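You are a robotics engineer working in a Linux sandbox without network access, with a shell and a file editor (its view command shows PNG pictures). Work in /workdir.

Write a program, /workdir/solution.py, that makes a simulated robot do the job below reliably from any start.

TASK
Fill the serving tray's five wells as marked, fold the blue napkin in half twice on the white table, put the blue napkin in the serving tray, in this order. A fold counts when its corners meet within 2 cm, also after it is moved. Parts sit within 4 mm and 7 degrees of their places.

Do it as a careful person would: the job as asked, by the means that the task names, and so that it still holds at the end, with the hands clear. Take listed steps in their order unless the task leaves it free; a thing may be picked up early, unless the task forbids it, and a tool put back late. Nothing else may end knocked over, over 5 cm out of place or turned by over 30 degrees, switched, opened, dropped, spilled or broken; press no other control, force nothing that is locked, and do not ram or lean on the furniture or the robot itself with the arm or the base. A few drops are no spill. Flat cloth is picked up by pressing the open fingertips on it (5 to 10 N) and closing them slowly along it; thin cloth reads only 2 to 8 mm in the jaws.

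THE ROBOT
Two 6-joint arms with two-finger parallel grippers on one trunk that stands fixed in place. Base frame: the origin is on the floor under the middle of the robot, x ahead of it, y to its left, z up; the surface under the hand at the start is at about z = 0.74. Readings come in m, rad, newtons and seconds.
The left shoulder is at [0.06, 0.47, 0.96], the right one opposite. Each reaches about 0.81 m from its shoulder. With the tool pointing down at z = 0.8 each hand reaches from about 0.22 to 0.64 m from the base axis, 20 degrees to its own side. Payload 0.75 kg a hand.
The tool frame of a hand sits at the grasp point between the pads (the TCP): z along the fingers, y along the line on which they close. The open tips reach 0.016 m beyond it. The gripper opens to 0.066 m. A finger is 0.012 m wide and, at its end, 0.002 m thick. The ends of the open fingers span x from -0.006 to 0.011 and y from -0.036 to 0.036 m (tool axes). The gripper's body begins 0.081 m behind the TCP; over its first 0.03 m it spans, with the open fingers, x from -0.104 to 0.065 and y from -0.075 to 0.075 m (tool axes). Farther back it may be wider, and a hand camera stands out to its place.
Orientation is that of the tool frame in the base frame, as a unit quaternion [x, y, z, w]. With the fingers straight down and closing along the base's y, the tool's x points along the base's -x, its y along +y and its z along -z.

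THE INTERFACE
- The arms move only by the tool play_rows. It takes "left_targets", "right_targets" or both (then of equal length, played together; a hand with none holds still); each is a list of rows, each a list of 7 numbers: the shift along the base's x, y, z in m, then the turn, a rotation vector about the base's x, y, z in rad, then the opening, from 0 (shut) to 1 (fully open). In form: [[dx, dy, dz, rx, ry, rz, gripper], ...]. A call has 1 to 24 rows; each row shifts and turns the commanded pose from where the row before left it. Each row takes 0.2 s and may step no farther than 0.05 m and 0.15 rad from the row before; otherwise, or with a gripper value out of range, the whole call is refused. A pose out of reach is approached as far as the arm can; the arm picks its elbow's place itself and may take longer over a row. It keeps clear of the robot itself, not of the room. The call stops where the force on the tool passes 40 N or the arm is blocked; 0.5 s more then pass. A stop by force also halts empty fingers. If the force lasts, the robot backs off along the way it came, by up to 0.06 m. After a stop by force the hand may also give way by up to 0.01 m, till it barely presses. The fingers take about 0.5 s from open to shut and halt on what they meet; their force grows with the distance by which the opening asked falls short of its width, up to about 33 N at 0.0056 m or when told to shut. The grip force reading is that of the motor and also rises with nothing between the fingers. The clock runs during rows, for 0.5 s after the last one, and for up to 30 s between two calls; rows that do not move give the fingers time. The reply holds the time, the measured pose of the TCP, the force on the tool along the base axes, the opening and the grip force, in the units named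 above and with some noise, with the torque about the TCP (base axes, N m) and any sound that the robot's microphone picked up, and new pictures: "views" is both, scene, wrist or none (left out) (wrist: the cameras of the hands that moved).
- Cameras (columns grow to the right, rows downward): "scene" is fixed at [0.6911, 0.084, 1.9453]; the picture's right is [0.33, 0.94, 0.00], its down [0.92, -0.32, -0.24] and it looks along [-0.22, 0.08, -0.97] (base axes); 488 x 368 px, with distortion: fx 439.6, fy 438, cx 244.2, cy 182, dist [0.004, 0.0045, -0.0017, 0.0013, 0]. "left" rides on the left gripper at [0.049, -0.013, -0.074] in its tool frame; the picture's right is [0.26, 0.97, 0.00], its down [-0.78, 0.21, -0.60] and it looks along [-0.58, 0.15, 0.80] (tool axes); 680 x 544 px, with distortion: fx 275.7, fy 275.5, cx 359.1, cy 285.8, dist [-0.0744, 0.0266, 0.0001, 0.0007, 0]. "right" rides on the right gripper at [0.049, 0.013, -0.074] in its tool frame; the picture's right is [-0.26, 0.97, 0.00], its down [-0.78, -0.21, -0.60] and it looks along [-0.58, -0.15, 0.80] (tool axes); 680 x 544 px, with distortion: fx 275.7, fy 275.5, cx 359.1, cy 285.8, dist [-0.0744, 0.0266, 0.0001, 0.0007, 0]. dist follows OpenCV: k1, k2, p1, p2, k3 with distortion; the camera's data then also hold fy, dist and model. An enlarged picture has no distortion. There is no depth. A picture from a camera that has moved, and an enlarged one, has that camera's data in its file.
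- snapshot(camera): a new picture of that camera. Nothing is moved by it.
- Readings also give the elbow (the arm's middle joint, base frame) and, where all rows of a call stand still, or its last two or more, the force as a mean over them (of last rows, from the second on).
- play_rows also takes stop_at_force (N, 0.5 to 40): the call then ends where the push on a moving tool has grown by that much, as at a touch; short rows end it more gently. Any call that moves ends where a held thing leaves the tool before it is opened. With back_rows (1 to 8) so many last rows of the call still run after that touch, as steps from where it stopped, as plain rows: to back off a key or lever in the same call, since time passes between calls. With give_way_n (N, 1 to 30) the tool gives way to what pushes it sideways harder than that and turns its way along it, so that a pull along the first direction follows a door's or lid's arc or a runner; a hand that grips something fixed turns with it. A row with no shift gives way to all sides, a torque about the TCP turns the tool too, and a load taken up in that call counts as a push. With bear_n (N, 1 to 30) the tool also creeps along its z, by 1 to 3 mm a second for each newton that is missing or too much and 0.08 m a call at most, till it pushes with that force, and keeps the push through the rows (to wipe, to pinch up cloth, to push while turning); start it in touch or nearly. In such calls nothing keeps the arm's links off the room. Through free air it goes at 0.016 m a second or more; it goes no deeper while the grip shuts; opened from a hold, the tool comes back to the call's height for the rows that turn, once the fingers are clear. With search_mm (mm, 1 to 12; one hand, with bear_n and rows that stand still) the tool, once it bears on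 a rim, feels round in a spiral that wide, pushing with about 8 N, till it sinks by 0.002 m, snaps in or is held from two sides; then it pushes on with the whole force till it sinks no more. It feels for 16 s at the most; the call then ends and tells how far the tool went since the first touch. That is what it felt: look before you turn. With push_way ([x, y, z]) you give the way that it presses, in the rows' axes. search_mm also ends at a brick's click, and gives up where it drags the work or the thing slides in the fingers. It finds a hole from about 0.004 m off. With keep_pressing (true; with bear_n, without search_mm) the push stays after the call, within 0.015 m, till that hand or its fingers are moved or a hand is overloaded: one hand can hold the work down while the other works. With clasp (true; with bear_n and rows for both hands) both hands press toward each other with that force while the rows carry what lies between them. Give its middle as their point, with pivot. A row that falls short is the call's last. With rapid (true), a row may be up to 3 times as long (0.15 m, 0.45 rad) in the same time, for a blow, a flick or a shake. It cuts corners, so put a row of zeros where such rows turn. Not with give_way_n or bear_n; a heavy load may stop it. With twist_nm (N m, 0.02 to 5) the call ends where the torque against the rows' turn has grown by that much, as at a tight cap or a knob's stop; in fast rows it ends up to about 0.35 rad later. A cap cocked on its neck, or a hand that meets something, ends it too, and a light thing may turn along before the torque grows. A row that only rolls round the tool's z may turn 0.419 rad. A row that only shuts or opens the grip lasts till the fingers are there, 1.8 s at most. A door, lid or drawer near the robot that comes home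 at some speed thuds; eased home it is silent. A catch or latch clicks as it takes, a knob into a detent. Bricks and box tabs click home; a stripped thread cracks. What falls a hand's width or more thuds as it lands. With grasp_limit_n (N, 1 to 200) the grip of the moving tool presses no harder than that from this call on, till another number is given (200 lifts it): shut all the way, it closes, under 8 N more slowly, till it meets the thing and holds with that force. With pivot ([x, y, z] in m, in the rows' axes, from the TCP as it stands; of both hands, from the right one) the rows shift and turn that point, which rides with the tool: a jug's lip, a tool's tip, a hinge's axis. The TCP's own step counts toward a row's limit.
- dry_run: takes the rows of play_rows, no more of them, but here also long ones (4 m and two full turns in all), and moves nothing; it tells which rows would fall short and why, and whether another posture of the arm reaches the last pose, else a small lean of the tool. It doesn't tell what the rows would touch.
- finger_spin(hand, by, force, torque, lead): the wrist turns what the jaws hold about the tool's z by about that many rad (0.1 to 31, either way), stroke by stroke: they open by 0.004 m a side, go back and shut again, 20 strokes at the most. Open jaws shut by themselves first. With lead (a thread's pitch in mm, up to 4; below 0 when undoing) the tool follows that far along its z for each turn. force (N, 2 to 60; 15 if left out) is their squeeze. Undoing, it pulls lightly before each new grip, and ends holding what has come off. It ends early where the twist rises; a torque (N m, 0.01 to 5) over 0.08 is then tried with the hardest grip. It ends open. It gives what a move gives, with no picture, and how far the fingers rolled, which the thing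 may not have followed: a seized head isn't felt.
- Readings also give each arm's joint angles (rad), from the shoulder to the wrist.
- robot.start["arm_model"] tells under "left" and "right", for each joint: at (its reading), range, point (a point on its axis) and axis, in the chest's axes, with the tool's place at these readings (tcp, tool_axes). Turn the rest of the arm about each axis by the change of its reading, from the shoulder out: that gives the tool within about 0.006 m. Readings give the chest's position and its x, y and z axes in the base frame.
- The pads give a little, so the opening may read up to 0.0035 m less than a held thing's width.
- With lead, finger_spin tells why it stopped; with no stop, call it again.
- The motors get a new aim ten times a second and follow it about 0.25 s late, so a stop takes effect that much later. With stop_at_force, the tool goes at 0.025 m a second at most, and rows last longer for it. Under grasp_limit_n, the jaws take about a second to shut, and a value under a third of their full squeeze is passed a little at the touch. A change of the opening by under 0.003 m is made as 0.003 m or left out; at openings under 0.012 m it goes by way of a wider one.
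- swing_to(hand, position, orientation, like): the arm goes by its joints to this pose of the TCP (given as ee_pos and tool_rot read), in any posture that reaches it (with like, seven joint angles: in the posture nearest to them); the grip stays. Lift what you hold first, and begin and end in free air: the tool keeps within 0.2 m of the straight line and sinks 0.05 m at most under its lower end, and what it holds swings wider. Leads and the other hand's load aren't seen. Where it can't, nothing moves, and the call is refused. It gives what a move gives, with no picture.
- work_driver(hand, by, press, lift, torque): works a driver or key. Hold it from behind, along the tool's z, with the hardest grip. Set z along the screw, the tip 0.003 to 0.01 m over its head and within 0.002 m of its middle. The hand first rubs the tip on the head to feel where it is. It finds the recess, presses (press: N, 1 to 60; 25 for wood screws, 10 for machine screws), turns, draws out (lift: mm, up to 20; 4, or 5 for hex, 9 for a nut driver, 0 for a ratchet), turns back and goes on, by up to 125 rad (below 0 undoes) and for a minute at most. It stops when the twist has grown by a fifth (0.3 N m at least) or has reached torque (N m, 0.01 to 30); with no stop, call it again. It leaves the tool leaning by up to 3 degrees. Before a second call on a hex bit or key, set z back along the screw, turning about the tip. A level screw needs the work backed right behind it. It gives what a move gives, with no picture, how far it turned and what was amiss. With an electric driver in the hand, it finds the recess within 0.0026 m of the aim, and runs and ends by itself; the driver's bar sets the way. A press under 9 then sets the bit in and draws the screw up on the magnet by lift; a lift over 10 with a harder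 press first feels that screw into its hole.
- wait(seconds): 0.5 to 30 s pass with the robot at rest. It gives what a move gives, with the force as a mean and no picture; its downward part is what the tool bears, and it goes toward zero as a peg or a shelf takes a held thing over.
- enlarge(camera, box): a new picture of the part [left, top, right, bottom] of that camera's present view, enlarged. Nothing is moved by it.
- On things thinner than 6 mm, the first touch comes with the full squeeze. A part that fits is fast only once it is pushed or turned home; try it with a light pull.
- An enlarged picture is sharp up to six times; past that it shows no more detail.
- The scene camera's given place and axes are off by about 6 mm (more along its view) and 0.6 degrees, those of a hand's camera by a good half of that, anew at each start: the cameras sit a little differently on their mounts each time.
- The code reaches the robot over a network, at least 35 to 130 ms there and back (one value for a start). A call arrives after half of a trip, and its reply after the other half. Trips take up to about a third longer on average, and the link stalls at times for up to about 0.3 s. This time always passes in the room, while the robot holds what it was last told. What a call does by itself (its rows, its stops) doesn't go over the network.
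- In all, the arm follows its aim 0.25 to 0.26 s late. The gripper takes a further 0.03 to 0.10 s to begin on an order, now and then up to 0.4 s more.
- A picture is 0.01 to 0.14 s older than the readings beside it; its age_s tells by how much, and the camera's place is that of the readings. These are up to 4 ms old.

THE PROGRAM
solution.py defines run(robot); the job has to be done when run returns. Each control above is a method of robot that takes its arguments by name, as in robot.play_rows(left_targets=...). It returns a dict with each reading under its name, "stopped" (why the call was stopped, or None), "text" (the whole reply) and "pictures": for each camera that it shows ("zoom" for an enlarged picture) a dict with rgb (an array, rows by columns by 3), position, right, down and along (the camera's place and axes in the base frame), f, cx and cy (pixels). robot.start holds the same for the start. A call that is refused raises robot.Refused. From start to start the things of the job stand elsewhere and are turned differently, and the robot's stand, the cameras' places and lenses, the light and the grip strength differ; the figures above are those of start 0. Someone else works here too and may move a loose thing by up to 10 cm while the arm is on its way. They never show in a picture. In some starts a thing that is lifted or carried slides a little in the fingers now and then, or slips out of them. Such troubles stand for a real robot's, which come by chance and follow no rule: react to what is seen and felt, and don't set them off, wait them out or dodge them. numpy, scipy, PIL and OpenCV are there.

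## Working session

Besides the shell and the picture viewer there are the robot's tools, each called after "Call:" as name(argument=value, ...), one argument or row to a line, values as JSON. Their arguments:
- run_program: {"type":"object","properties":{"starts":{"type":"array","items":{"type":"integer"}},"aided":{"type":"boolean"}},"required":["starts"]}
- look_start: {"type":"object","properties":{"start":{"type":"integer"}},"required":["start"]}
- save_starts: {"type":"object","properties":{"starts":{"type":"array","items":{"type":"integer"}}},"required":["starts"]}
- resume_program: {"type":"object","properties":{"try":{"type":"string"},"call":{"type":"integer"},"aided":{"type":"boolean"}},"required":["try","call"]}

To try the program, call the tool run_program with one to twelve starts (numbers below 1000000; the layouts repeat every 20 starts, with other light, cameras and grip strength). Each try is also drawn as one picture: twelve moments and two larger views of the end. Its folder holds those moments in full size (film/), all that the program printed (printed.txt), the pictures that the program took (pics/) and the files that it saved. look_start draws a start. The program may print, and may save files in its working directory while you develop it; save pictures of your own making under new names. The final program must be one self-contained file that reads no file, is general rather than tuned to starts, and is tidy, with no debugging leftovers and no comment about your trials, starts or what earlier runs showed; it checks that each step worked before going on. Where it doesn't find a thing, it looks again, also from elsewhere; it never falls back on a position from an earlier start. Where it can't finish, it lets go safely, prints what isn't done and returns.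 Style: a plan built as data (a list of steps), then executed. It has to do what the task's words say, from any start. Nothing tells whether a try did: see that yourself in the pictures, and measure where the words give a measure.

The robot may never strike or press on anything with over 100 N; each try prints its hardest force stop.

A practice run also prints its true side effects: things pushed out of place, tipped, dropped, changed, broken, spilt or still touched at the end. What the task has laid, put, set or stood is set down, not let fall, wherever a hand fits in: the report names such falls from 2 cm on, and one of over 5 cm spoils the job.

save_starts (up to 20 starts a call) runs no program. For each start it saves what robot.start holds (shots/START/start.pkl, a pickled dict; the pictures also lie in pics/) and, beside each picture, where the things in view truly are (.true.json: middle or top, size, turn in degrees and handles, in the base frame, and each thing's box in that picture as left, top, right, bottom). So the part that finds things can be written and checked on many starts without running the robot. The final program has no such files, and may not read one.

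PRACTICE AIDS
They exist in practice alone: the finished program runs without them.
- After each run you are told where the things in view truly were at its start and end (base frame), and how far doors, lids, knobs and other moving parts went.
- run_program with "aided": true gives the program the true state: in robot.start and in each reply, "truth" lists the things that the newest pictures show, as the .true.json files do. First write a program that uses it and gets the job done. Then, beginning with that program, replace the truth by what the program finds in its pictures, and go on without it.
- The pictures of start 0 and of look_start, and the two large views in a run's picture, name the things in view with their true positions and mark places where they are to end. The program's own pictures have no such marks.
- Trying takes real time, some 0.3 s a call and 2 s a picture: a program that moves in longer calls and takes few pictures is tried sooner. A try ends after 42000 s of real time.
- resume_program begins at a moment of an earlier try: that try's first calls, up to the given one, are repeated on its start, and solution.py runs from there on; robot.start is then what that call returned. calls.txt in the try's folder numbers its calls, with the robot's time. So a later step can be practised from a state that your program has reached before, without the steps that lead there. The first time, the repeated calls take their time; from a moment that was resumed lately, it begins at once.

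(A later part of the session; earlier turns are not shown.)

View /workdir/dev/t.png

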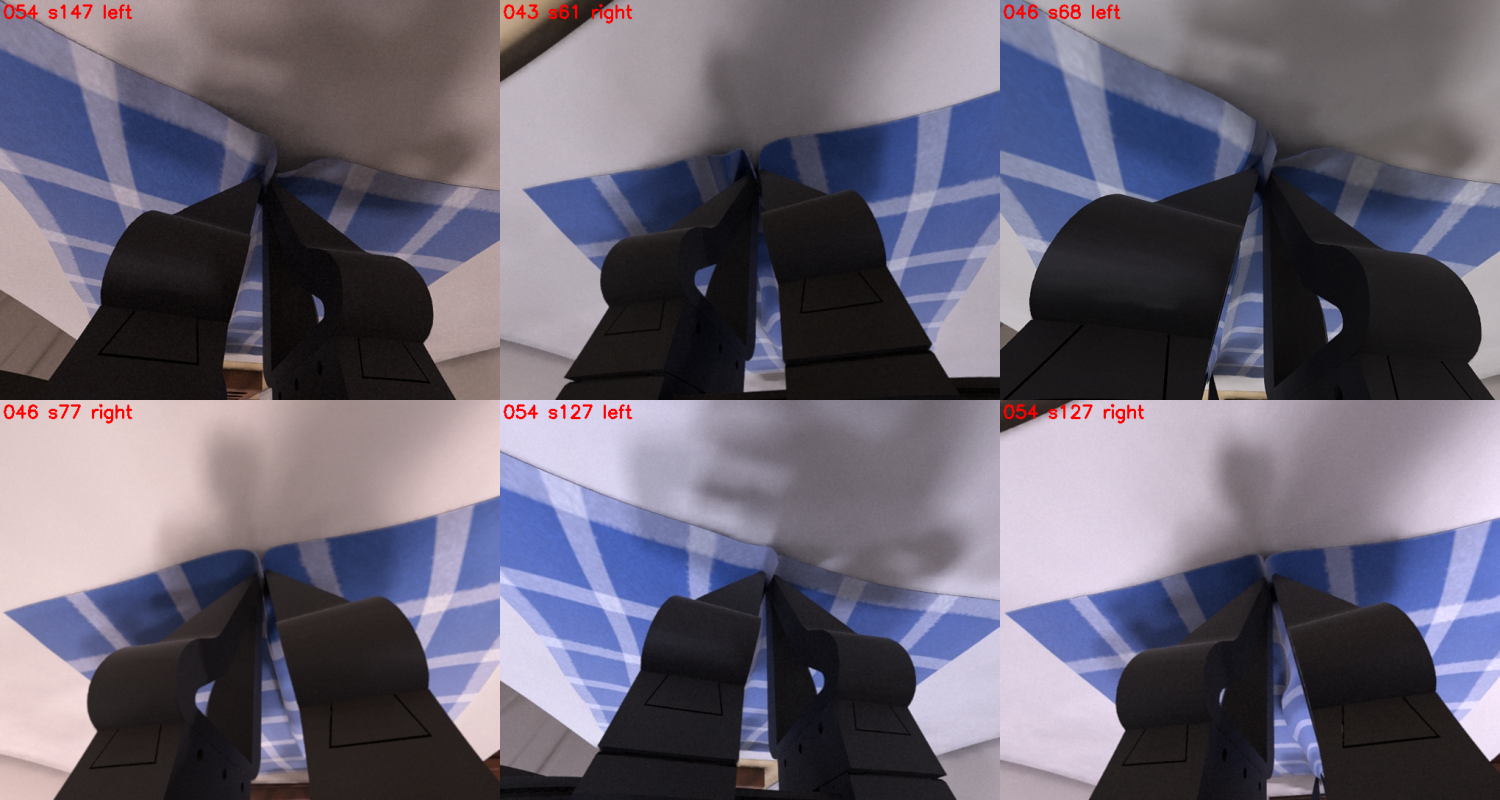

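```bash
cd /workdir && wc -l src/*.py && cat src/f_fold.py
```

```text
   252 src/a_geom.py
   420 src/b_arm.py
   165 src/c_cloth_see.py
   336 src/d_tray_see.py
   533 src/e_fill.py
   406 src/f_fold.py
   103 src/g_carry.py
   111 src/z_dev.py
  2326 total


# ---------------------------------------------------------------- taking hold of cloth

# A pinch: the tool's pose and opening as the fingertips meet the table, and its pose at each width while they shut.
Pinch = namedtuple("Pinch", "tool opening at")


def astride(arm, point, yaw, opening, spare=0.012):
    """A pinch in which both fingers gather the cloth toward the point between them."""
    tool = tip_at(point, pointing_down(yaw))
    tool = arm.leaning(tool, tool[:3, 1], spare)
    return Pinch(tool, opening, lambda width: tool)


def nip(anchor, outward, opening, axes, tilt, lag):
    """A pinch in which one finger stays on the cloth at the anchor and the other one sweeps the border up against it.

    The hand tilts, so that the sweeping finger keeps to the bare table.
    """
    tilted = turn(np.cross(UP, outward) * tilt)

    def at(width):
        sweeper = on_table(anchor) + outward * (width - lag * min(1, (opening - width) / 0.018)) + UP * 0.006 * abs(axes[2, 0])
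        return tip_at(sweeper - tilted @ outward * width / 2, tilted @ axes[:3, :3])

    return Pinch(at(opening), opening, at)


def backed_off(arm, tool):
    return arm.leaning(raised(tool @ pose(-0.05 * UP), 0.045), tool[:3, 1], 0.006)


def lift_off(body, arms):
    body.move({arm: [raised(arm.tool, 0.025), backed_off(arm, arm.tool)] for arm in arms}, step=0.025)


def press(body, edges, pinches, force, hover, tries=1, **options):
    """Presses the open fingertips on the cloth; False if the hand cameras do not find its edges where they were.

    With more than one try, a hand that lands off its place or with one finger higher is set down anew.
    """
    body.travel({arm: [cruising(arm, arm.tool), backed_off(arm, each.tool)] for arm, each in pinches.items()},
                {arm: each.opening for arm, each in pinches.items()}, views="wrist")
    goals = {}
    for arm, each in pinches.items():
        if arm.take_bearings(body.hand_view(arm), lambda eye: edges, 0.002 * (hover > 0.02)) is None:
            return False
        out = level(arm.bearing(each.tool[:3, 3]))
        give = np.r_[-(0.0004 + 0.00045 * force) * out, 0.009 * np.cross(UP, out)]
        goals[arm] = raised(nudged(each.tool, give, apply(each.tool, TIP)), hover)
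    for left_over in range(tries)[::-1]:
        body.travel(goals)
        body.play({arm: [arm.reading_for(goal)] * (6 + int(hover / 0.003)) for arm, goal in goals.items()},
                  bear_n=force, push_way=DOWN, views="wrist", **options)
        for arm, goal in list(goals.items()):
            tool = pinches[arm].tool
            error = np.r_[(apply(arm.tool, TIP) - apply(tool, TIP)) * [1, 1, 0], gap(tool, arm.tool)[3:]]
            note("pressed", arm.name, 1e3 * (apply(arm.tool, TIP) - apply(tool, TIP)), np.degrees(error[3:]))
            goals[arm] = nudged(goal, -0.8 * error, apply(goal, TIP))
            if abs(error[:3] @ tool[:3, 1]) < 0.002 and abs(error[3:] @ np.cross(UP, tool[:3, 1])) < 0.0095:
                del goals[arm]
        if not goals or not left_over:
            return True
        lift_off(body, goals)


def drag(body, edges, holds, shift, force):
    """Presses the open fingertips on the cloth and draws it along by the shift, or till it is taut."""
    if press(body, edges, holds, force, 0.012):
        body.play({arm: straight(arm.aim, pose(arm.aim[:3, 3] + shift, arm.aim), 0.006) for arm in holds}, bear_n=force, push_way=DOWN)
        for arm, each in holds.items(): note("dragged", arm.name, 1e3 * (apply(arm.tool, TIP) - apply(each.tool, TIP)))
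        lift_off(body, holds)


def pinch(body, edges, pinches, force, hover, tries=1):
    """Shuts the pressed fingertips along the cloth; False, with the cloth let go again, if one has caught nothing."""
    def sweep(shares):
        widths = {arm: np.r_[np.linspace(each.opening, 0.013, 11), np.zeros(4)][shares] for arm, each in pinches.items()}
        ways = {arm: [nudged(arm.aim, gap(each.at(arm.opening), each.at(width))) for width in widths[arm]] for arm, each in pinches.items()}
        body.play(ways, widths, bear_n=force, push_way=DOWN, views="wrist")

    if not press(body, edges, pinches, force, hover, tries):
        return False
    sweep(np.arange(1, 15))
    for arm, each in pinches.items(): note("closed", arm.name, 1e3 * (apply(arm.tool, TIP) - apply(each.at(0), TIP)), np.degrees(gap(each.at(0), arm.tool)[3:]), "WIDTH", round(1e3 * arm.width, 1))
    nap("closed")
    missed = [arm for arm in pinches if arm.width < THINNEST_HOLD]
    if missed:
        lift_off(body, missed)
        pinches = {arm: each for arm, each in pinches.items() if arm not in missed}
        if pinches:
            sweep(np.arange(10, -1, -1))
            lift_off(body, pinches)
    return not missed


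def check_hold(arms):
    if min(arm.width for arm in arms) < THINNEST_HOLD:
        raise Trouble("the napkin has slipped out of the fingers")


def let_go(body, arm, outward, opening, way_off=((0, 0.03), (0, 0.08))):
    """Opens the hand so that the finger on the cloth's side stays and the held tail can fall outward.

    Then the hand leaves by these steps outward and up.
    """
    apart = arm.tool[:3, 1] * np.sign(arm.tool[:3, 1] @ outward)
    widths = np.linspace(0.014, opening, 4)
    tools = [pose(arm.tool[:3, 3] + apart * width / 2, arm.tool) for width in widths]
    body.play({arm: [arm.reading_for(tool) for tool in tools]}, {arm: widths}, views="wrist")
    nap("opened")
    body.move({arm: [arm.leaning(pose(out * outward + height * UP) @ tools[-1], spare=0.004) for out, height in way_off]}, step=0.015, views="wrist")


# ---------------------------------------------------------------- the first fold

CREASE_X, HANGING = 0.364, 0.1575
SCOOP_WAYS = np.radians([-42, -50, -86])
SCOOP_LEAN, SCOOP_OPENING, SCOOP_HEIGHT, HOLD_LEAN = np.radians(57), 0.055, 0.005, np.radians(47)


def scooping(tip, way, lean, opening):
    """The tool with one finger under the other and the lower one's tip at this point, leant along the heading way."""
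    tilt = turn(np.cross(level(way), UP) * lean)
    return tip_at(tip + tilt @ level(way) * opening / 2, tilt @ pointing_down(way - np.pi / 2))


def lower_tip(arm):
    return apply(arm.tool, TIP - Y * arm.width / 2)


def draw_clear(body, tray, cloth):
    """Draws the open napkin to the right if it lies too near the tray for the left hand; True if it lay clear."""
    arm, (frame, _) = body.right, cloth.box()
    side = cloth.border(frame[:3, 3], frame[:3, 1])
    hand = apply(astride(body.left, side - 0.024 * frame[:3, 1], heading(-frame[:3, 1]), 0.05).tool, hand_points(0.05))
    for way in np.arange(0, 0.12, 0.01):
        if min(tray.clearance(points - way * Y) for points in (hand, cloth.outline)) > 0.018 + 0.015 * (way > 0):
            break
    note("draw clear", way)
    hold = astride(arm, cloth.border(frame[:3, 3], -frame[:3, 1]) + 0.035 * frame[:3, 1], heading(frame[:3, 1]), 0.062)
    if way:
        drag(body, cloth.edges, {arm: hold}, -(way + 0.008) * Y, 4)
    return not way


def smooth(body, cloth):
    """Draws the open napkin's near half toward the robot, so that a ridge in its middle flattens out."""
    frame, _ = cloth.box()
    points = {arm: apply(frame, [-0.08, -0.13 * arm.hand, 0]) for arm in body.arms.values()}
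    drag(body, cloth.edges, {arm: astride(arm, point, arm.bearing(point), 0.05) for arm, point in points.items()}, -0.045 * frame[:3, 0], 4)


def take_sides(body, tray, weave):
    """Pinches the open napkin at the middles of its left and right side; returns the two pinches."""
    left, right, ridged = body.left, body.right, False
    for attempt in range(8):
        park(body, body.arms.values(), attempt % 2)
        try:
            cloth = see_napkin(body, 0.0015)
            if ridged:
                ridged = False
                smooth(body, cloth)
                continue
            if attempt < 3 and not draw_clear(body, tray, cloth):
                continue
            weave.learn(cloth); map_truth(weave)
        except Trouble:
            continue
        points = {left: weave.at(0, HALF_SIDE - 0.024), right: weave.at(0, 0.018 - HALF_SIDE)}
        line = points[left] - points[right]
        pinches = {arm: astride(arm, point, heading(line * arm.hand), 0.047) for arm, point in points.items()}
        if pinch(body, cloth.edges, pinches, 4, 0.01, 4):
            return pinches
        ridged = True
    raise Trouble("the open napkin is not found or not caught")


def crease_end(arm, tray):
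    """How far to the left the folded napkin can be held, with room for the hand to lie low along its end."""
    def hand(ahead, way, lean=SCOOP_LEAN, opening=SCOOP_OPENING):
        tool = scooping(np.array([CREASE_X + ahead, 0.17 * ahead, TABLE_Z + 0.004]), way, lean, opening)
        return apply(tool, np.r_[hand_points(opening), arm.wrist + grid(*[[-0.04, 0, 0.04]] * 3)])

    points = np.concatenate([hand(0, SCOOP_WAYS[0]), hand(0.04, SCOOP_WAYS[1]), hand(0.085, SCOOP_WAYS[1]),
                             *[hand(0.13, way) for way in np.linspace(*SCOOP_WAYS[1:], 4)], hand(0.13, SCOOP_WAYS[2], HOLD_LEAN, 0)])
    return next((y for y in np.arange(0.045, -0.04, -0.005) if tray.clearance(points + y * Y) > 0.016), -0.04)


def fold_once(body, tray, weave):
    """Hangs the napkin by the middles of its sides and lays it down doubled, with the crease toward the robot.

    The left hand turns its wrist over on the way, and stays with its lower finger under the crease's end.
    """
    left, right = body.left, body.right
    spots = {arm: each.tool for arm, each in take_sides(body, tray, weave).items()}
    origin = flat(apply(spots[left], TIP), heading(apply(spots[left], TIP) - apply(spots[right], TIP)) - np.pi / 2)
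    left_y = crease_end(left, tray); note("left_y", left_y)

    def hands(frame):
        return {arm: arm.leaning(frame @ inverse(origin) @ spot, spare=0.012) for arm, spot in spots.items()}

    def above(ahead, height, roll=0.0):
        return pose([CREASE_X + ahead, left_y, TABLE_Z + height] + left.shift * [1, 1, 0], turn(-Y * roll))

    body.travel({arm: raised(arm.tool, 0.04) for arm in spots}, step=0.02)
    run = 1.18 * HANGING + 0.03
    top, start = pose(origin[:3, 3] - 0.02 * X + UP * (HANGING + 0.024), origin), above(run, HANGING + 0.024, 0.13)
    poses = [hands(frame) for frame in [between(origin, top, 0.5), top] + [between(top, start, k / 4) for k in range(1, 5)]]
    body.move({arm: [each[arm] for each in poses] for arm in spots}, step=0.025, rest=2, views="wrist")
    nap("hanging")
    check_hold(spots)
    frames = [start]
    for frame in (above(run / 2 + 0.015, HANGING / 2 + 0.02, 0.2), above(0.03, 0.018, 0.26), above(0, 0.009, 0.26)):
        frames += straight(frames[-1], frame, 0.018)
    poses = [hands(frame) for frame in frames]
    tips = np.array([apply(each[left], TIP) for each in poses])
    last = left.reading_for(scooping(tips[-1], SCOOP_WAYS[0], np.radians(44), 0), -1)
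    tips += np.linspace(apply(left.aim, TIP) - tips[0], apply(last, TIP) - tips[-1], len(tips))
    wrist = left.angles_for(last, -1)[3:]
    way = left.wrist_way(left.angles_for(left.aim), [wrist[0], 0.2, wrist[2]], [tips[0]] * 10)
    body.play({left: way + way[-1:]})
    over = left.wrist_way(left.angles_for(way[-1], 1), [wrist[0], -0.2, wrist[2]], [tips[0]] * 2)[-1]
    body.swing(left, over, -1)
    way = left.wrist_way(left.angles_for(over, -1), wrist, tips[1:])
    body.play({left: way + way[-1:], right: [right.reading_for(each[right]) for each in poses[1:]]}, views="wrist")
    nap("laid")
    check_hold(spots)
    if left.angles[4] > 0:
        raise Trouble("the left wrist did not stay turned over")
    body.move({right: raised(right.tool, 0.003)}, {right: 0.02}, rest=1)
    away = [hands(above(*place))[right] for place in ((-0.022, 0.02, 0.13), (-0.03, 0.05), (-0.02, 0.1))]
    body.move({right: away}, step=0.025)
    strip = see_strip(body, weave)
    spread("fold1", weave.frame)
    sides = apply(inverse(weave.frame), [strip.border(weave.at(0.06, y), way * weave.frame[:3, 0]) for y in (-0.14, 0.1) for way in (-1, 1)])
    note("sides", ints(sides[:, 0]))
    if np.ptp(sides[:, 0]) > HALF_SIDE + 0.035:
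        raise Trouble("the corners of the first fold do not meet")


def see_strip(body, weave):
    """Looks at the napkin folded once, with the right hand out of the way, and finds the frame of its upper layer."""
    for place in (0, 1):
        park(body, [body.right], place)
        try:
            strip = see_napkin(body, 0.0035)
            frame, sides = strip.box()
            weave.follow(strip, frame @ pose([sides[0] / 2 - HALF_SIDE - 0.004, 0, 0]), lambda threads: threads[:, 0] > 0.05)
            return strip
        except Trouble:
            if place:
                raise


def flat_edges(strip, weave, left_end):
    """The edges of the upper layer's squares where it lies flat, up to this far to the left."""
    local = apply(inverse(weave.frame), strip.edges.points)
    return strip.edges[(local[:, 0] > 0.04) & (local[:, 1] < left_end)]


# ---------------------------------------------------------------- the second fold

OPEN_TAIL = 0.036
NIP_DEPTHS, NIP_WAY, NIP_LEAN = (0.027, 0.032, 0.029, 0.036, 0.032, 0.04), np.radians(32), np.radians(44)

# Places on the way down as the end is laid over: how far short of its goal and how high the left hand is, then how far
# ahead of it and above it the right hand is. The right hand leaves some slack, or the lower layer would turn.
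LAY_OVER = ((0.145, 0.156, -0.011, -0.008), (0.052, 0.07, 0.0, -0.003))
LAY_DOWN = ((0.002, 0.022, -0.002, 0.0), (-0.002, 0.014, -0.003, 0.0))
WAY_OFF_CORNER = ((0.008, 0.008), (0.017, 0.018), (0.028, 0.03), (0.04, 0.05), (0.045, 0.08))


def take_open_corner(body, tray, weave):
    """Slides the left hand's lower finger along under the strip's end and shuts on both layers near the open corner.

    The right hand holds the strip down meanwhile.
    """
    arm, opening = body.left, SCOOP_OPENING
    for attempt in range(3):
        strip = see_strip(body, weave)
        pin = astride(body.right, weave.at(0.1, -0.03), heading(weave.frame[:3, 1]), 0.06)
        if press(body, flat_edges(strip, weave, 0.13), {body.right: pin}, 3, 0.012, keep_pressing=True):
            break
    frame = weave.frame
    first, (plough, last) = SCOOP_WAYS[0], SCOOP_WAYS[1:] + heading(frame[:3, 0])
    start = lower_tip(arm)
    low = on_table(start) + UP * SCOOP_HEIGHT + 0.006 * level(first)
    goal = weave.at(HALF_SIDE - 0.042, HALF_SIDE - 0.023) + UP * SCOOP_HEIGHT
    state("pinned", arm, low, frame)
    shares = np.linspace(0.2, 1, 5)
    tools = [scooping(start + (low - start) * share, first, np.radians(44 + 13 * share ** 2), opening * share) for share in shares]
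    body.play({arm: [arm.reading_for(tool) for tool in tools + tools[-1:]]}, {arm: [0.0, *np.maximum(opening * shares, 0.013)]}, views="wrist")
    state("open", arm, low, frame)
    arm.correct()
    turned = low + 0.3 * (goal - low) + 0.35 * frame[:3, 1] * ((goal - low) @ frame[:3, 1])
    tools = [scooping(low + share * (turned - low), first + share * (plough - first), SCOOP_LEAN, opening) for share in shares]
    body.glide(arm, tools + [scooping(tip, plough, SCOOP_LEAN, opening) for tip in ((turned + goal) / 2, goal)], 0.008, views="wrist")
    state("slid", arm, goal, frame)
    body.glide(arm, [scooping(goal, way, SCOOP_LEAN, opening) for way in np.linspace(plough, last, 8)[1:]], 0.01, views="wrist")
    state("round", arm, goal, frame)
    widths, shares = [*np.linspace(opening, 0.013, 5)[1:], 0.0, 0.0, 0.0], [0.3, 0.55, 0.8, 1, 1, 1, 1]
    tools = [scooping(goal + UP * share * (0.011 - SCOOP_HEIGHT), last, SCOOP_LEAN + share * (HOLD_LEAN - SCOOP_LEAN), width)
             for share, width in zip(shares, widths)]
    body.play({arm: [arm.reading_for(tool) for tool in tools]}, {arm: widths}, views="wrist")
    state("shut", arm, goal, frame)
    lift_off(body, [body.right])
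    check_hold([arm])


def take_closed_corner(body, weave):
    """Nips the crease's left end with the right hand; returns where the nipped place lay, and how far from the end."""
    arm = body.right
    for depth in NIP_DEPTHS:
        strip = see_strip(body, weave)
        across, along = weave.frame[:3, 0], weave.frame[:3, 1]
        anchor = strip.border(weave.at(0, HALF_SIDE - 0.045), -across) + 0.025 * across + (0.045 - depth) * along
        state("seen", body.left, weave.at(HALF_SIDE, HALF_SIDE), weave.frame)
        outward = level(heading(along) + NIP_WAY)
        hold = nip(anchor, outward, depth + 0.023, pointing_down(heading(outward) - np.pi / 2, NIP_LEAN), 0.035, 0.0035)
        if pinch(body, flat_edges(strip, weave, 0.12), {arm: hold}, 3, 0.016):
            hands(body)
            body.move({arm: tip_at(anchor + 0.004 * across + 0.04 * UP, hold.tool)}, step=0.015, rest=1, views="wrist")
            note("test lift", round(1e3 * arm.width, 1))
            if arm.width > THINNEST_HOLD + 0.0003:
                return anchor, depth
            body.move({arm: tip_at(anchor + 0.01 * UP, hold.tool)}, step=0.015)
            let_go(body, arm, outward, 0.04)
    raise Trouble("the napkin's closed corner is not caught")


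def follow_end(body, weave):
    """Shifts the weave's frame to where the strip's right end has slid, if that end is in sight."""
    point, along = weave.at(0.16, -HALF_SIDE), weave.frame[:3, 1]
    area = point[:2] - [0.22, 0.14], point[:2] + [0.06, 0.14]
    view = body.scene_view(grid(*np.transpose(area), [TABLE_Z]))
    with suppress(Trouble):
        slid = Cloth(view, TABLE_Z + 0.002, area).border(point, -along, 0.008) - point; note("end slid", ints(slid @ along))
        if np.linalg.norm(slid) < 0.025:
            weave.frame = pose(slid + 0.002 * along) @ weave.frame


def fold_again(body, tray, weave):
    """Lifts the strip's left end by both corners, draws the strip along, and lays that end over on the other one."""
    left, right = body.left, body.right
    see_strip(body, weave)
    held = (weave.at(HALF_SIDE, HALF_SIDE) - apply(left.tool, TIP)) @ weave.frame[:3, :3]; note("held", ints(held))
    anchor, depth = take_closed_corner(body, weave)
    tips = {right: anchor, left: on_table(apply(left.tool, TIP))}
    across = weave.frame[:3, 0]
    origin = flat(tips[left], heading(across))
    holds = {arm: inverse(origin) @ tip_at(tip + (arm is right) * 0.002 * across, arm.tool) for arm, tip in tips.items()}

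    def carry(frames, step, leads=((0, 0),) * 3, **options):
        """Takes both holds through the frames, the right one ahead and higher by the leads."""
        body.travel({arm: [arm.leaning(frame @ pose(np.r_[0, -lead, rise] * (arm is right)) @ hold, spare=0.004)
                           for frame, (lead, rise) in zip(frames, leads)] for arm, hold in holds.items()}, step=step, **options)
        hands(body)
        check_hold(holds)

    def laid(back, height):
        return flat(weave.at(HALF_SIDE, -HALF_SIDE), heading(weave.frame[:3, 0])) @ pose([-held[0] - 0.001, OPEN_TAIL + back, height])

    carry([origin @ pose([0, 0, 0.05])], 0.02, views="wrist")
    top = pose([origin[0, 3], 0.14 + left.shift[1], TABLE_Z + 0.19])
    carry([origin @ pose([0, 0.01, 0.11]), top], 0.025, [(0, -0.008)] * 2, views="wrist")
    drawn = see_napkin(body, 0.0035)
    end = drawn.outline[drawn.outline[:, 1] < drawn.outline[:, 1].min() + 0.06]
    guess = flat([end[:, 0].max() - HALF_SIDE - 0.003, end[:, 1].min() + HALF_SIDE + 0.005], 0.0)
    weave.follow(drawn, guess, lambda threads: (threads[:, 0] > 0.05) & (threads[:, 1] < -0.06))
    state("drawn", left, weave.at(HALF_SIDE, -HALF_SIDE), weave.frame); note("yaw", np.degrees(heading(weave.frame[:3, 0])), np.degrees(heading(across)))
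    holds[right][:2, 3] += [-0.005, depth - OPEN_TAIL - apply(inverse(origin), anchor)[1]]
    carry([laid(*place[:2]) for place in LAY_OVER], 0.02, [place[2:] for place in LAY_OVER], views="both")
    state("half", left, weave.at(HALF_SIDE, -HALF_SIDE), weave.frame)
    follow_end(body, weave)
    carry([laid(*place[:2]) for place in LAY_DOWN], 0.012, [place[2:] for place in LAY_DOWN], views="both")
    state("laid", left, weave.at(HALF_SIDE, -HALF_SIDE), weave.frame)
    let_go(body, right, -weave.frame[:3, 1], 0.044)
    park(body, [right])
    let_go(body, left, -weave.frame[:3, 1], 0.046, WAY_OFF_CORNER)
    spread("left off", weave.frame)
    body.move({left: left.leaning(top @ holds[left], spare=0.004)})
    body.swing(left, left.reading_for(pose([0.36, 0.25, 1.0], pointing_down(-1.6)), 1), 1)
    under = weave.at(np.array([0, HALF_SIDE]), -HALF_SIDE)
    see_square(body, weave, 0.0)
    misses = weave.at(np.array([0, -HALF_SIDE]), HALF_SIDE) - under
    say("FOLD2 misses closed, open", ints(misses[:, :2]))
    if np.linalg.norm(misses, axis=1).max() > 0.035:
        raise Trouble("the corners of the second fold do not meet")


def see_square(body, weave, floor):
    """Looks at the napkin folded twice, with the hands out of the way, and finds the frame of its upper layer."""
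    for place in (0, 1):
        park(body, body.arms.values(), place)
        try:
            square = see_napkin(body, floor + 0.007)
            frame, sides = square.box()
            guess = frame @ pose([sides[0] / 2 - HALF_SIDE - 0.005, HALF_SIDE + 0.005 - sides[1] / 2, 0], turn(np.pi * UP))
            weave.follow(square, guess, lambda threads: (threads[:, 0] < -0.05) & (threads[:, 1] > 0.05))
            return square
        except Trouble as t:
            note("see_square", t)
            if place:
                raise
```

```bash
cd /workdir && cat src/g_carry.py && cat src/z_dev.py && cat dev/e22.py dev/e23.py dev/e24.py
```

```text
# ---------------------------------------------------------------- laying the napkin in the tray

SPINE_HOLD, TOWED_LENGTH = 0.034, 0.135


def towing(start, end):
    """Frames for a hand that tows a flat thing from lying behind the frame start to lying behind the frame end."""
    tails = [apply(start, -TOWED_LENGTH * Y), apply(end, -(TOWED_LENGTH + 0.06) * Y)]
    length = np.linalg.norm(tails[1] - tails[0])
    curve = CubicHermiteSpline([0, length], tails, [start[:3, 1], end[:3, 1]])
    frames = [flat(curve(way), heading(curve(way, 1)) - np.pi / 2) @ pose(TOWED_LENGTH * Y) for way in np.arange(0.006, length, 0.012)]
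    return frames + straight(frames[-1], end, 0.012)


def towing_heights(tray, frames):
    """How high the napkin's leading edge has to be at each frame to pass over the rim and the parts."""
    ways = np.r_[0, np.cumsum(np.linalg.norm(np.diff([frame[:3, 3] for frame in frames], axis=0), axis=1))]
    needs = np.full(len(frames), 0.062)
    for index, frame in enumerate(frames):
        for part in tray.tops:
            aside, ahead, height = apply(inverse(frame), tray.top(part)[:3, 3])
            if abs(aside) < 0.095 + part.radius and abs(ahead) < 0.025 + part.radius:
                needs[index] = max(needs[index], height + 0.04)
    heights = (needs - 0.7 * abs(ways - ways[:, None])).max(1)
    return np.minimum(heights, np.minimum(0.035 + 1.2 * ways, FLOOR_TOP + 0.012 + 0.9 * (ways[-1] - ways)))


def bay_frame(tray):
    """The frame of the napkin's place in the tray, with y along the side of the tray that runs to the left."""
    middle, yaw = apply(tray.frame, BAY_MIDDLE), heading(tray.frame[:3, 0])
    frame = flat(middle, wrap(4 * yaw) / 4)
    if tray.frame[:3, 1] @ frame[:3, 1] < -0.7:
        return flat(middle + 0.035 * tray.frame[:3, 0], wrap(4 * yaw) / 4)
    return frame


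def lay_in_tray(body, tray, weave):
    """Nips the folded napkin by its spine, lifts that over the rim and tows the rest after it into the tray."""
    arm = body.left
    for attempt in range(3):
        tray.survey(body)
        square = see_square(body, weave, 0.0); spread("before carry", weave.frame)
        frame, sides = square.box(); note("stack", ints(frame[:2, 3]), ints(sides), np.degrees(heading(frame[:3, 0])))
        ahead = -weave.frame[:3, 1]
        anchor = square.border(frame[:3, 3], ahead, 0.03) - (SPINE_HOLD + 0.005 * attempt) * ahead
        hold = nip(anchor, ahead, min(FULL_OPENING, SPINE_HOLD + 0.018 + 0.003 * attempt), astride(arm, anchor, heading(ahead) - np.pi / 2, 0).tool, 0.157, 0.005)
        if pinch(body, square.edges[(square.edges.points - anchor) @ ahead < -0.01], {arm: hold}, 4, 0.022):
            break
    else:
        raise Trouble("the folded napkin is not caught")
    start = flat(apply(arm.tool, TIP), heading(ahead) - np.pi / 2)
    frames = towing(start, bay_frame(tray) @ pose(Y * ((anchor - frame[:3, 3]) @ ahead + 0.012)))
    tools = [arm.leaning(tip_at(apply(each, UP * height), each @ pose(axes=pointing_down(0))), spare=0.008)
             for each, height in zip(frames, towing_heights(tray, frames))]
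    note("room", round(1e3 * min(tray.clearance(apply(tool, hand_points(0))) for tool in tools[:-3])), ints(towing_heights(tray, frames)))
    tools = [raised(arm.tool, 0.02)] + tools
    for way in np.array_split(np.arange(len(tools)), 4):
        body.travel({arm: [tools[index] for index in way]}, step=0.02, views="both"); spread("towing")
        check_hold([arm])
    let_go(body, arm, frames[-1][:3, 1], 0.04)


def check_tray(body, tray, weave):
    """Looks whether the parts are still in their wells and the napkin lies flat within the rim."""
    tray.survey(body)
    square = see_square(body, weave, FLOOR_TOP); spread("END", weave.frame)
    local = apply(inverse(tray.frame), square.outline) - BAY_MIDDLE
    say("FINAL seated", len(tray.seated), "margins", ints(BAY_HALF + local.min(0)[:2]), ints(BAY_HALF - local.max(0)[:2]), "sides", ints(square.box()[1]))
    if len(tray.seated) < len(PARTS):
        raise Trouble("a part has left its well")
    if (abs(local[:, :2]) - BAY_HALF).max() > 0.015:
        raise Trouble("the napkin lies over the tray's rim")


# ---------------------------------------------------------------- the plan

Step = namedtuple("Step", "what action things")


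def make_plan():
    weave = Weave()
    return [Step("find the tray and its parts", get_bearings, ()),
            *[Step(f"stand the {part.name} in its well", fill_well, (part,)) for part in PARTS],
            Step("fold the napkin in half", fold_once, (weave,)),
            Step("take the folded napkin's open corner", take_open_corner, (weave,)),
            Step("fold the napkin in half again", fold_again, (weave,)),
            Step("lay the napkin in the tray", lay_in_tray, (weave,)),
            Step("check the filled tray", check_tray, (weave,))]


def run(robot):
    body, tray, plan = Body(robot), Tray(), make_plan()
    for index, step in enumerate(plan):
        try:
            step.action(body, tray, *step.things)
        except (Trouble, robot.Refused) as trouble:
            print(f"Stopped: {trouble}.\nNot done: {'; '.join(each.what for each in plan[index:])}.")
            with suppress(Trouble, robot.Refused):
                stand_down(body)
            return
        print(f"Done: {step.what}.")


# ---- development aids
import time, os, pickle
np.set_printoptions(precision=1, suppress=True, linewidth=200)
T0 = time.time()
CALLS = [0]
TRUTH = {}
LOG = open("log.txt", "w") if "runs" in os.getcwd() else None
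def say(*a): print(*a, file=LOG, flush=True)
def note(*a): say("   ", *a)
def trace(body, reply, plans):
    odd = [l for l in reply["text"].split("\n") if not l.startswith(("left_", "right_", "chest", "t:")) and "joints allow" not in l]
    o = f'[{CALLS[0]}] t={reply["t"]:.1f} ({time.time()-T0:.0f})'
    for arm in plans: o += f' | {arm.name[0]} {1e3*arm.tool[:3,3]} e{1e3*gap(arm.aim,arm.reading)[:3]} F{arm.force.round()} w{1e3*arm.width:.1f}'
    say(o, *odd, reply["stopped"] or "")
class Spy:
    def __init__(s, robot):
        s._r = robot; s.start = robot.start; s.Refused = robot.Refused; s.log = [("start", {}, robot.start)]; s._see(robot.start)
    def _see(s, r):
        seen = set()
        for t in r.get("truth") or []:
            if t["name"] not in seen: TRUTH[t["name"]] = t; seen.add(t["name"])
    def __getattr__(s, name):
        def call(**k):
            r = getattr(s._r, name)(**k); CALLS[0] += 1; s._see(r)
            if LOG: pickle.dump((name, k, {a: b for a, b in r.items() if a != "pictures"}), open("calls.pkl", "ab"))
            return r
        return call
def keep(kind, view, part, top, across=None, path="kept.pkl"):
    if LOG or path != "kept.pkl": pickle.dump(dict(kind=kind, call=CALLS[0], part=part.name, camera=view.camera.copy(), top=top, across=across, hidden=cv2.imencode(".png", view.hidden)[1], truth=next((t for n, t in TRUTH.items() if part.name in n and "label" not in n and "well" not in n and "tilt" in t), None)), open(path, "ab"))
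def nap(tag=""):
    t = TRUTH.get("blue napkin")
    if t is None: return
    c = np.array(t["own_corners"]); d = lambda i, j: round(1e3 * np.linalg.norm(c[i] - c[j]))
    say("    NAPKIN", tag, (1e3 * c).round().astype(int).tolist(), t["top_z"], t["lies_open"], "d03 d12 d01 d23 d02 d13", d(0, 3), d(1, 2), d(0, 1), d(2, 3), d(0, 2), d(1, 3)); return c
def start_number():
    import re
    return int(re.search(r"start(\d+)", os.getcwd()).group(1))
V = {}
SEEN = [np.eye(3)[:2]]
def corners(): return np.array(TRUTH["blue napkin"]["own_corners"])
def seen_corners():
    c = corners(); return np.c_[np.c_[c[:, :2], np.ones(4)] @ SEEN[0].T, c[:, 2]]
def similar(a, b):
    a, b = a @ [1, 1j], b @ [1, 1j]; k = np.vdot(a - a.mean(), b - b.mean()) / np.vdot(a - a.mean(), a - a.mean()); t = b.mean() - k * a.mean()
    return np.array([[k.real, -k.imag, t.real], [k.imag, k.real, t.imag]])
def map_truth(weave):
    if not TRUTH: return
    seen = weave.at(HALF_SIDE * np.array([-1, -1, 1, 1]), HALF_SIDE * np.array([1, -1, -1, 1]))[:, :2]
    SEEN[0] = similar(corners()[:, :2], seen)
    note("truth map residual", 1e3 * (seen_corners()[:, :2] - seen).ravel())
def ints(x): return np.round(1e3 * np.asarray(x)).astype(int).tolist()
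def state(tag, arm, goal, frame):
    if not TRUTH: return
    axes = frame[:3, :3].T
    say("AT", tag, "tip off", ints(axes @ (lower_tip(arm) - goal)), "corners from goal", ints((seen_corners() - on_table(goal)) @ axes.T), "top", TRUTH["blue napkin"]["top_z"], "w", round(1e3 * arm.width, 1))
def spread(tag, frame=np.eye(4)):
    if not TRUTH: return
    c = seen_corners(); w = np.linalg.norm(c[:, None] - c, axis=2).max()
    say("SPREAD", tag, round(1e3 * w), ints((c - on_table(c[1:3].mean(0))) @ frame[:3, :3]), "at", ints(c[1:3].mean(0)[:2]), "top", TRUTH["blue napkin"]["top_z"], TRUTH["blue napkin"]["lies_open"])
def hands(body):
    B = np.r_[HAND_BOXES, [[[-0.027, -0.06, -0.068], [0.027, 0.06, -0.04]]]]; P = np.concatenate([grid(*np.linspace(lo, hi, 5).T) for lo, hi in B]); a, b = body.left.tool, body.right.tool
    note("hands", round(1e3 * min(box_distance(apply(inverse(a) @ b, P), B), box_distance(apply(inverse(b) @ a, P), B))), ints(apply(b, TIP) - apply(a, TIP)), np.degrees(body.left.angles[3:]).round(), np.degrees(body.right.angles[3:]).round())
def run(robot):
    try: trial(robot)
    except Trouble as t: say("TROUBLE", t)
    except Exception:
        import traceback; say("CRASH", traceback.format_exc())
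        if LOG is None: raise
class Keeper(pickle.Pickler):
    def persistent_id(s, o):
        if isinstance(o, Spy): return "robot"
        if isinstance(o, Part): return "part:" + o.name
        if isinstance(o, type) and globals().get(o.__name__) is o and o.__module__ == Part.__module__: return "class:" + o.__name__
def checkpoint(path, index, body, tray, weave):
    body.overview._blurred = {}
    with open(path, "wb") as f: Keeper(f).dump((index, body, tray, weave, SEEN[0], CALLS[0], dict(TRUTH)))
def restore(path, spy):
    class Loader(pickle.Unpickler):
        def persistent_load(s, p):
            return spy if p == "robot" else next(x for x in PARTS if x.name == p[5:]) if p.startswith("part:") else globals()[p[6:]]
    index, body, tray, weave, SEEN[0], CALLS[0], truth = Loader(open(path, "rb")).load()
    TRUTH.update(truth)
    return index, body, tray, weave
def drive(robot, variant, skip=lambda step: False):
    """The whole plan, or a queued job (dev/jobs/START_*.json: run, call, V, do) from a checkpoint."""
    import glob, json
    s = start_number(); spy = Spy(robot); plan = make_plan(); first = 0; job = None
    V.update(json.load(open("/workdir/dev/V.json")))
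    if robot.start["t"] > 0:
        for f in sorted(glob.glob(f"/workdir/dev/jobs/{s}_*.json")):
            try: os.rename(f, f + ".taken"); job = json.load(open(f + ".taken")); break
            except OSError: pass
        first, body, tray, weave = restore(f"/workdir/runs/{job['run']}_start{s}/ck_{job['call']}.pkl", spy)
        plan = [step._replace(things=(weave,)) if step.things and isinstance(step.things[0], Weave) else step for step in plan]
        V.update(job["V"]); say("JOB", job)
        if job.get("do"): return globals()[job["do"]](body, tray, weave)
    else:
        if LOG: pickle.dump(robot.start, open("start.pkl", "wb"))
        body, tray, weave = Body(spy), Tray(), plan[-1].things[0]; V.update(variant(s))
    say("VARIANT", V)
    for index, step in list(enumerate(plan))[first:(job or {}).get("until")]:
        if not job and skip(step): continue
        say("STEP", step.what, CALLS[0])
        if LOG and not job: checkpoint(f"ck_{CALLS[0]}.pkl", index, body, tray, weave)
        try: step.action(body, tray, *step.things)
        except Trouble as t:
            if step.action is not fill_well: raise
            say("TROUBLE", t)
    say("DONE")
def nip_trial(body, tray, weave):
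    V["depths"] = V["depths"][:V.get("tries", 1)]
    try: take_closed_corner(body, weave); print("CAUGHT", round(1e3 * body.right.width, 1))
    except Trouble as t: print("MISSED", t)
def trial(robot): drive(robot, lambda s: {})
def trial(robot): drive(robot, lambda s: {}, lambda step: step.action in (fill_well, lay_in_tray, check_tray))
def knock(body, tray, part, rng):
    """test setup: lays the part down in a random direction"""
    arm = body.left
    pick, _ = choose_grips(arm, tray, part, [])
    held = take_part(body, tray, part, pick)
    if held is None: return say("KNOCK not taken")
    for _ in range(3000):
        spot = apply(tray.frame, BAY_MIDDLE + rng.uniform(-1, 1, 3) * [0.12, 0.095, 0]); yaw = rng.uniform(0, 2 * np.pi)
        a = inverse(held)[:3, 1]; h = held @ pose(axes=turn(UP * (heading(a) - np.pi / 2 + np.pi * rng.integers(2))))
        top = standing(part, spot + 0.003 * UP, yaw, np.arctan2(2 * part.foot, part.height) + 0.25); place = top @ inverse(h)
        end = lying(part, spot + level(yaw) * (part.height / 2 + part.foot), yaw)
        pts = apply(end, np.concatenate([part.radius * ring(12) - UP * d for d in (0, part.height)])); pts[:, 2] = 0.755
        if (tray.clearance(pts, part) > 0.005 if start_number() < 20 else -0.006 < beyond_bay(apply(inverse(tray.frame), pts)).max() < 0.012 and beyond_bay(apply(inverse(tray.frame), spot)) < -0.015 and min(np.linalg.norm((pts - tray.top(o)[:3, 3])[:, :2], axis=1).min() - o.radius for o in tray.tops if o != part) > 0.005) and unease(arm, tray, part, place, FULL_OPENING) < 3 and abs(arm.angles_for(place)[5] - arm.angles[5]) < 2.5: break
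    else: say("KNOCK no place"); return put_back(body, tray, part, held)
    try: body.travel({arm: carry_way(arm, tray, part, held, raised(place, 0.04)) + [place]}, step=0.03)
    except Trouble as t: say("KNOCK", t)
    body.grip({arm: FULL_OPENING}, rows=5); body.move({arm: raised(arm.tool, 0.07)}, step=0.02)
def ptruth(part):
    t = next(t for n, t in TRUTH.items() if part.name in n and "label" not in n and "well" not in n and "tilt" in t); return t["centre"], t["tilt"]
def trial(robot):
    if start_number() >= 60:
        drive(robot, lambda s: {}, lambda step: step.action not in (get_bearings, fill_well))
        return [say("RESULT", part.name, ptruth(part)) for part in PARTS]
    spy = Spy(robot); body, tray = Body(spy), Tray(); s = start_number(); rng = np.random.default_rng(s + 1000)
    pickle.dump(robot.start, open("start.pkl", "wb"))
    get_bearings(body, tray)
    for part in [(SALT, PEPPER, BUTTER), (PEPPER, SALT, GLASS), (PEPPER, DIP, SALT)][s % 3]:
        say("STEP", part.name, CALLS[0])
        if part in tray.seated: continue
        try:
            knock(body, tray, part, rng); get_bearings(body, tray); say("KNOCKED", part.name, CALLS[0], ptruth(part), part in tray.tops and (ints(apply(tray.top(part), -UP * part.height / 2)), bool(lies(tray.top(part)))))
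            if 20 <= s < 40 and part in tray.tops and lies(tray.top(part)): rake(body, tray, part); get_bearings(body, tray); say("RAKED", part.name, CALLS[0], ptruth(part))
            fill_well(body, tray, part); say("RESULT", part.name, ptruth(part))
        except Trouble as t: say("TROUBLE", t, ptruth(part))
```

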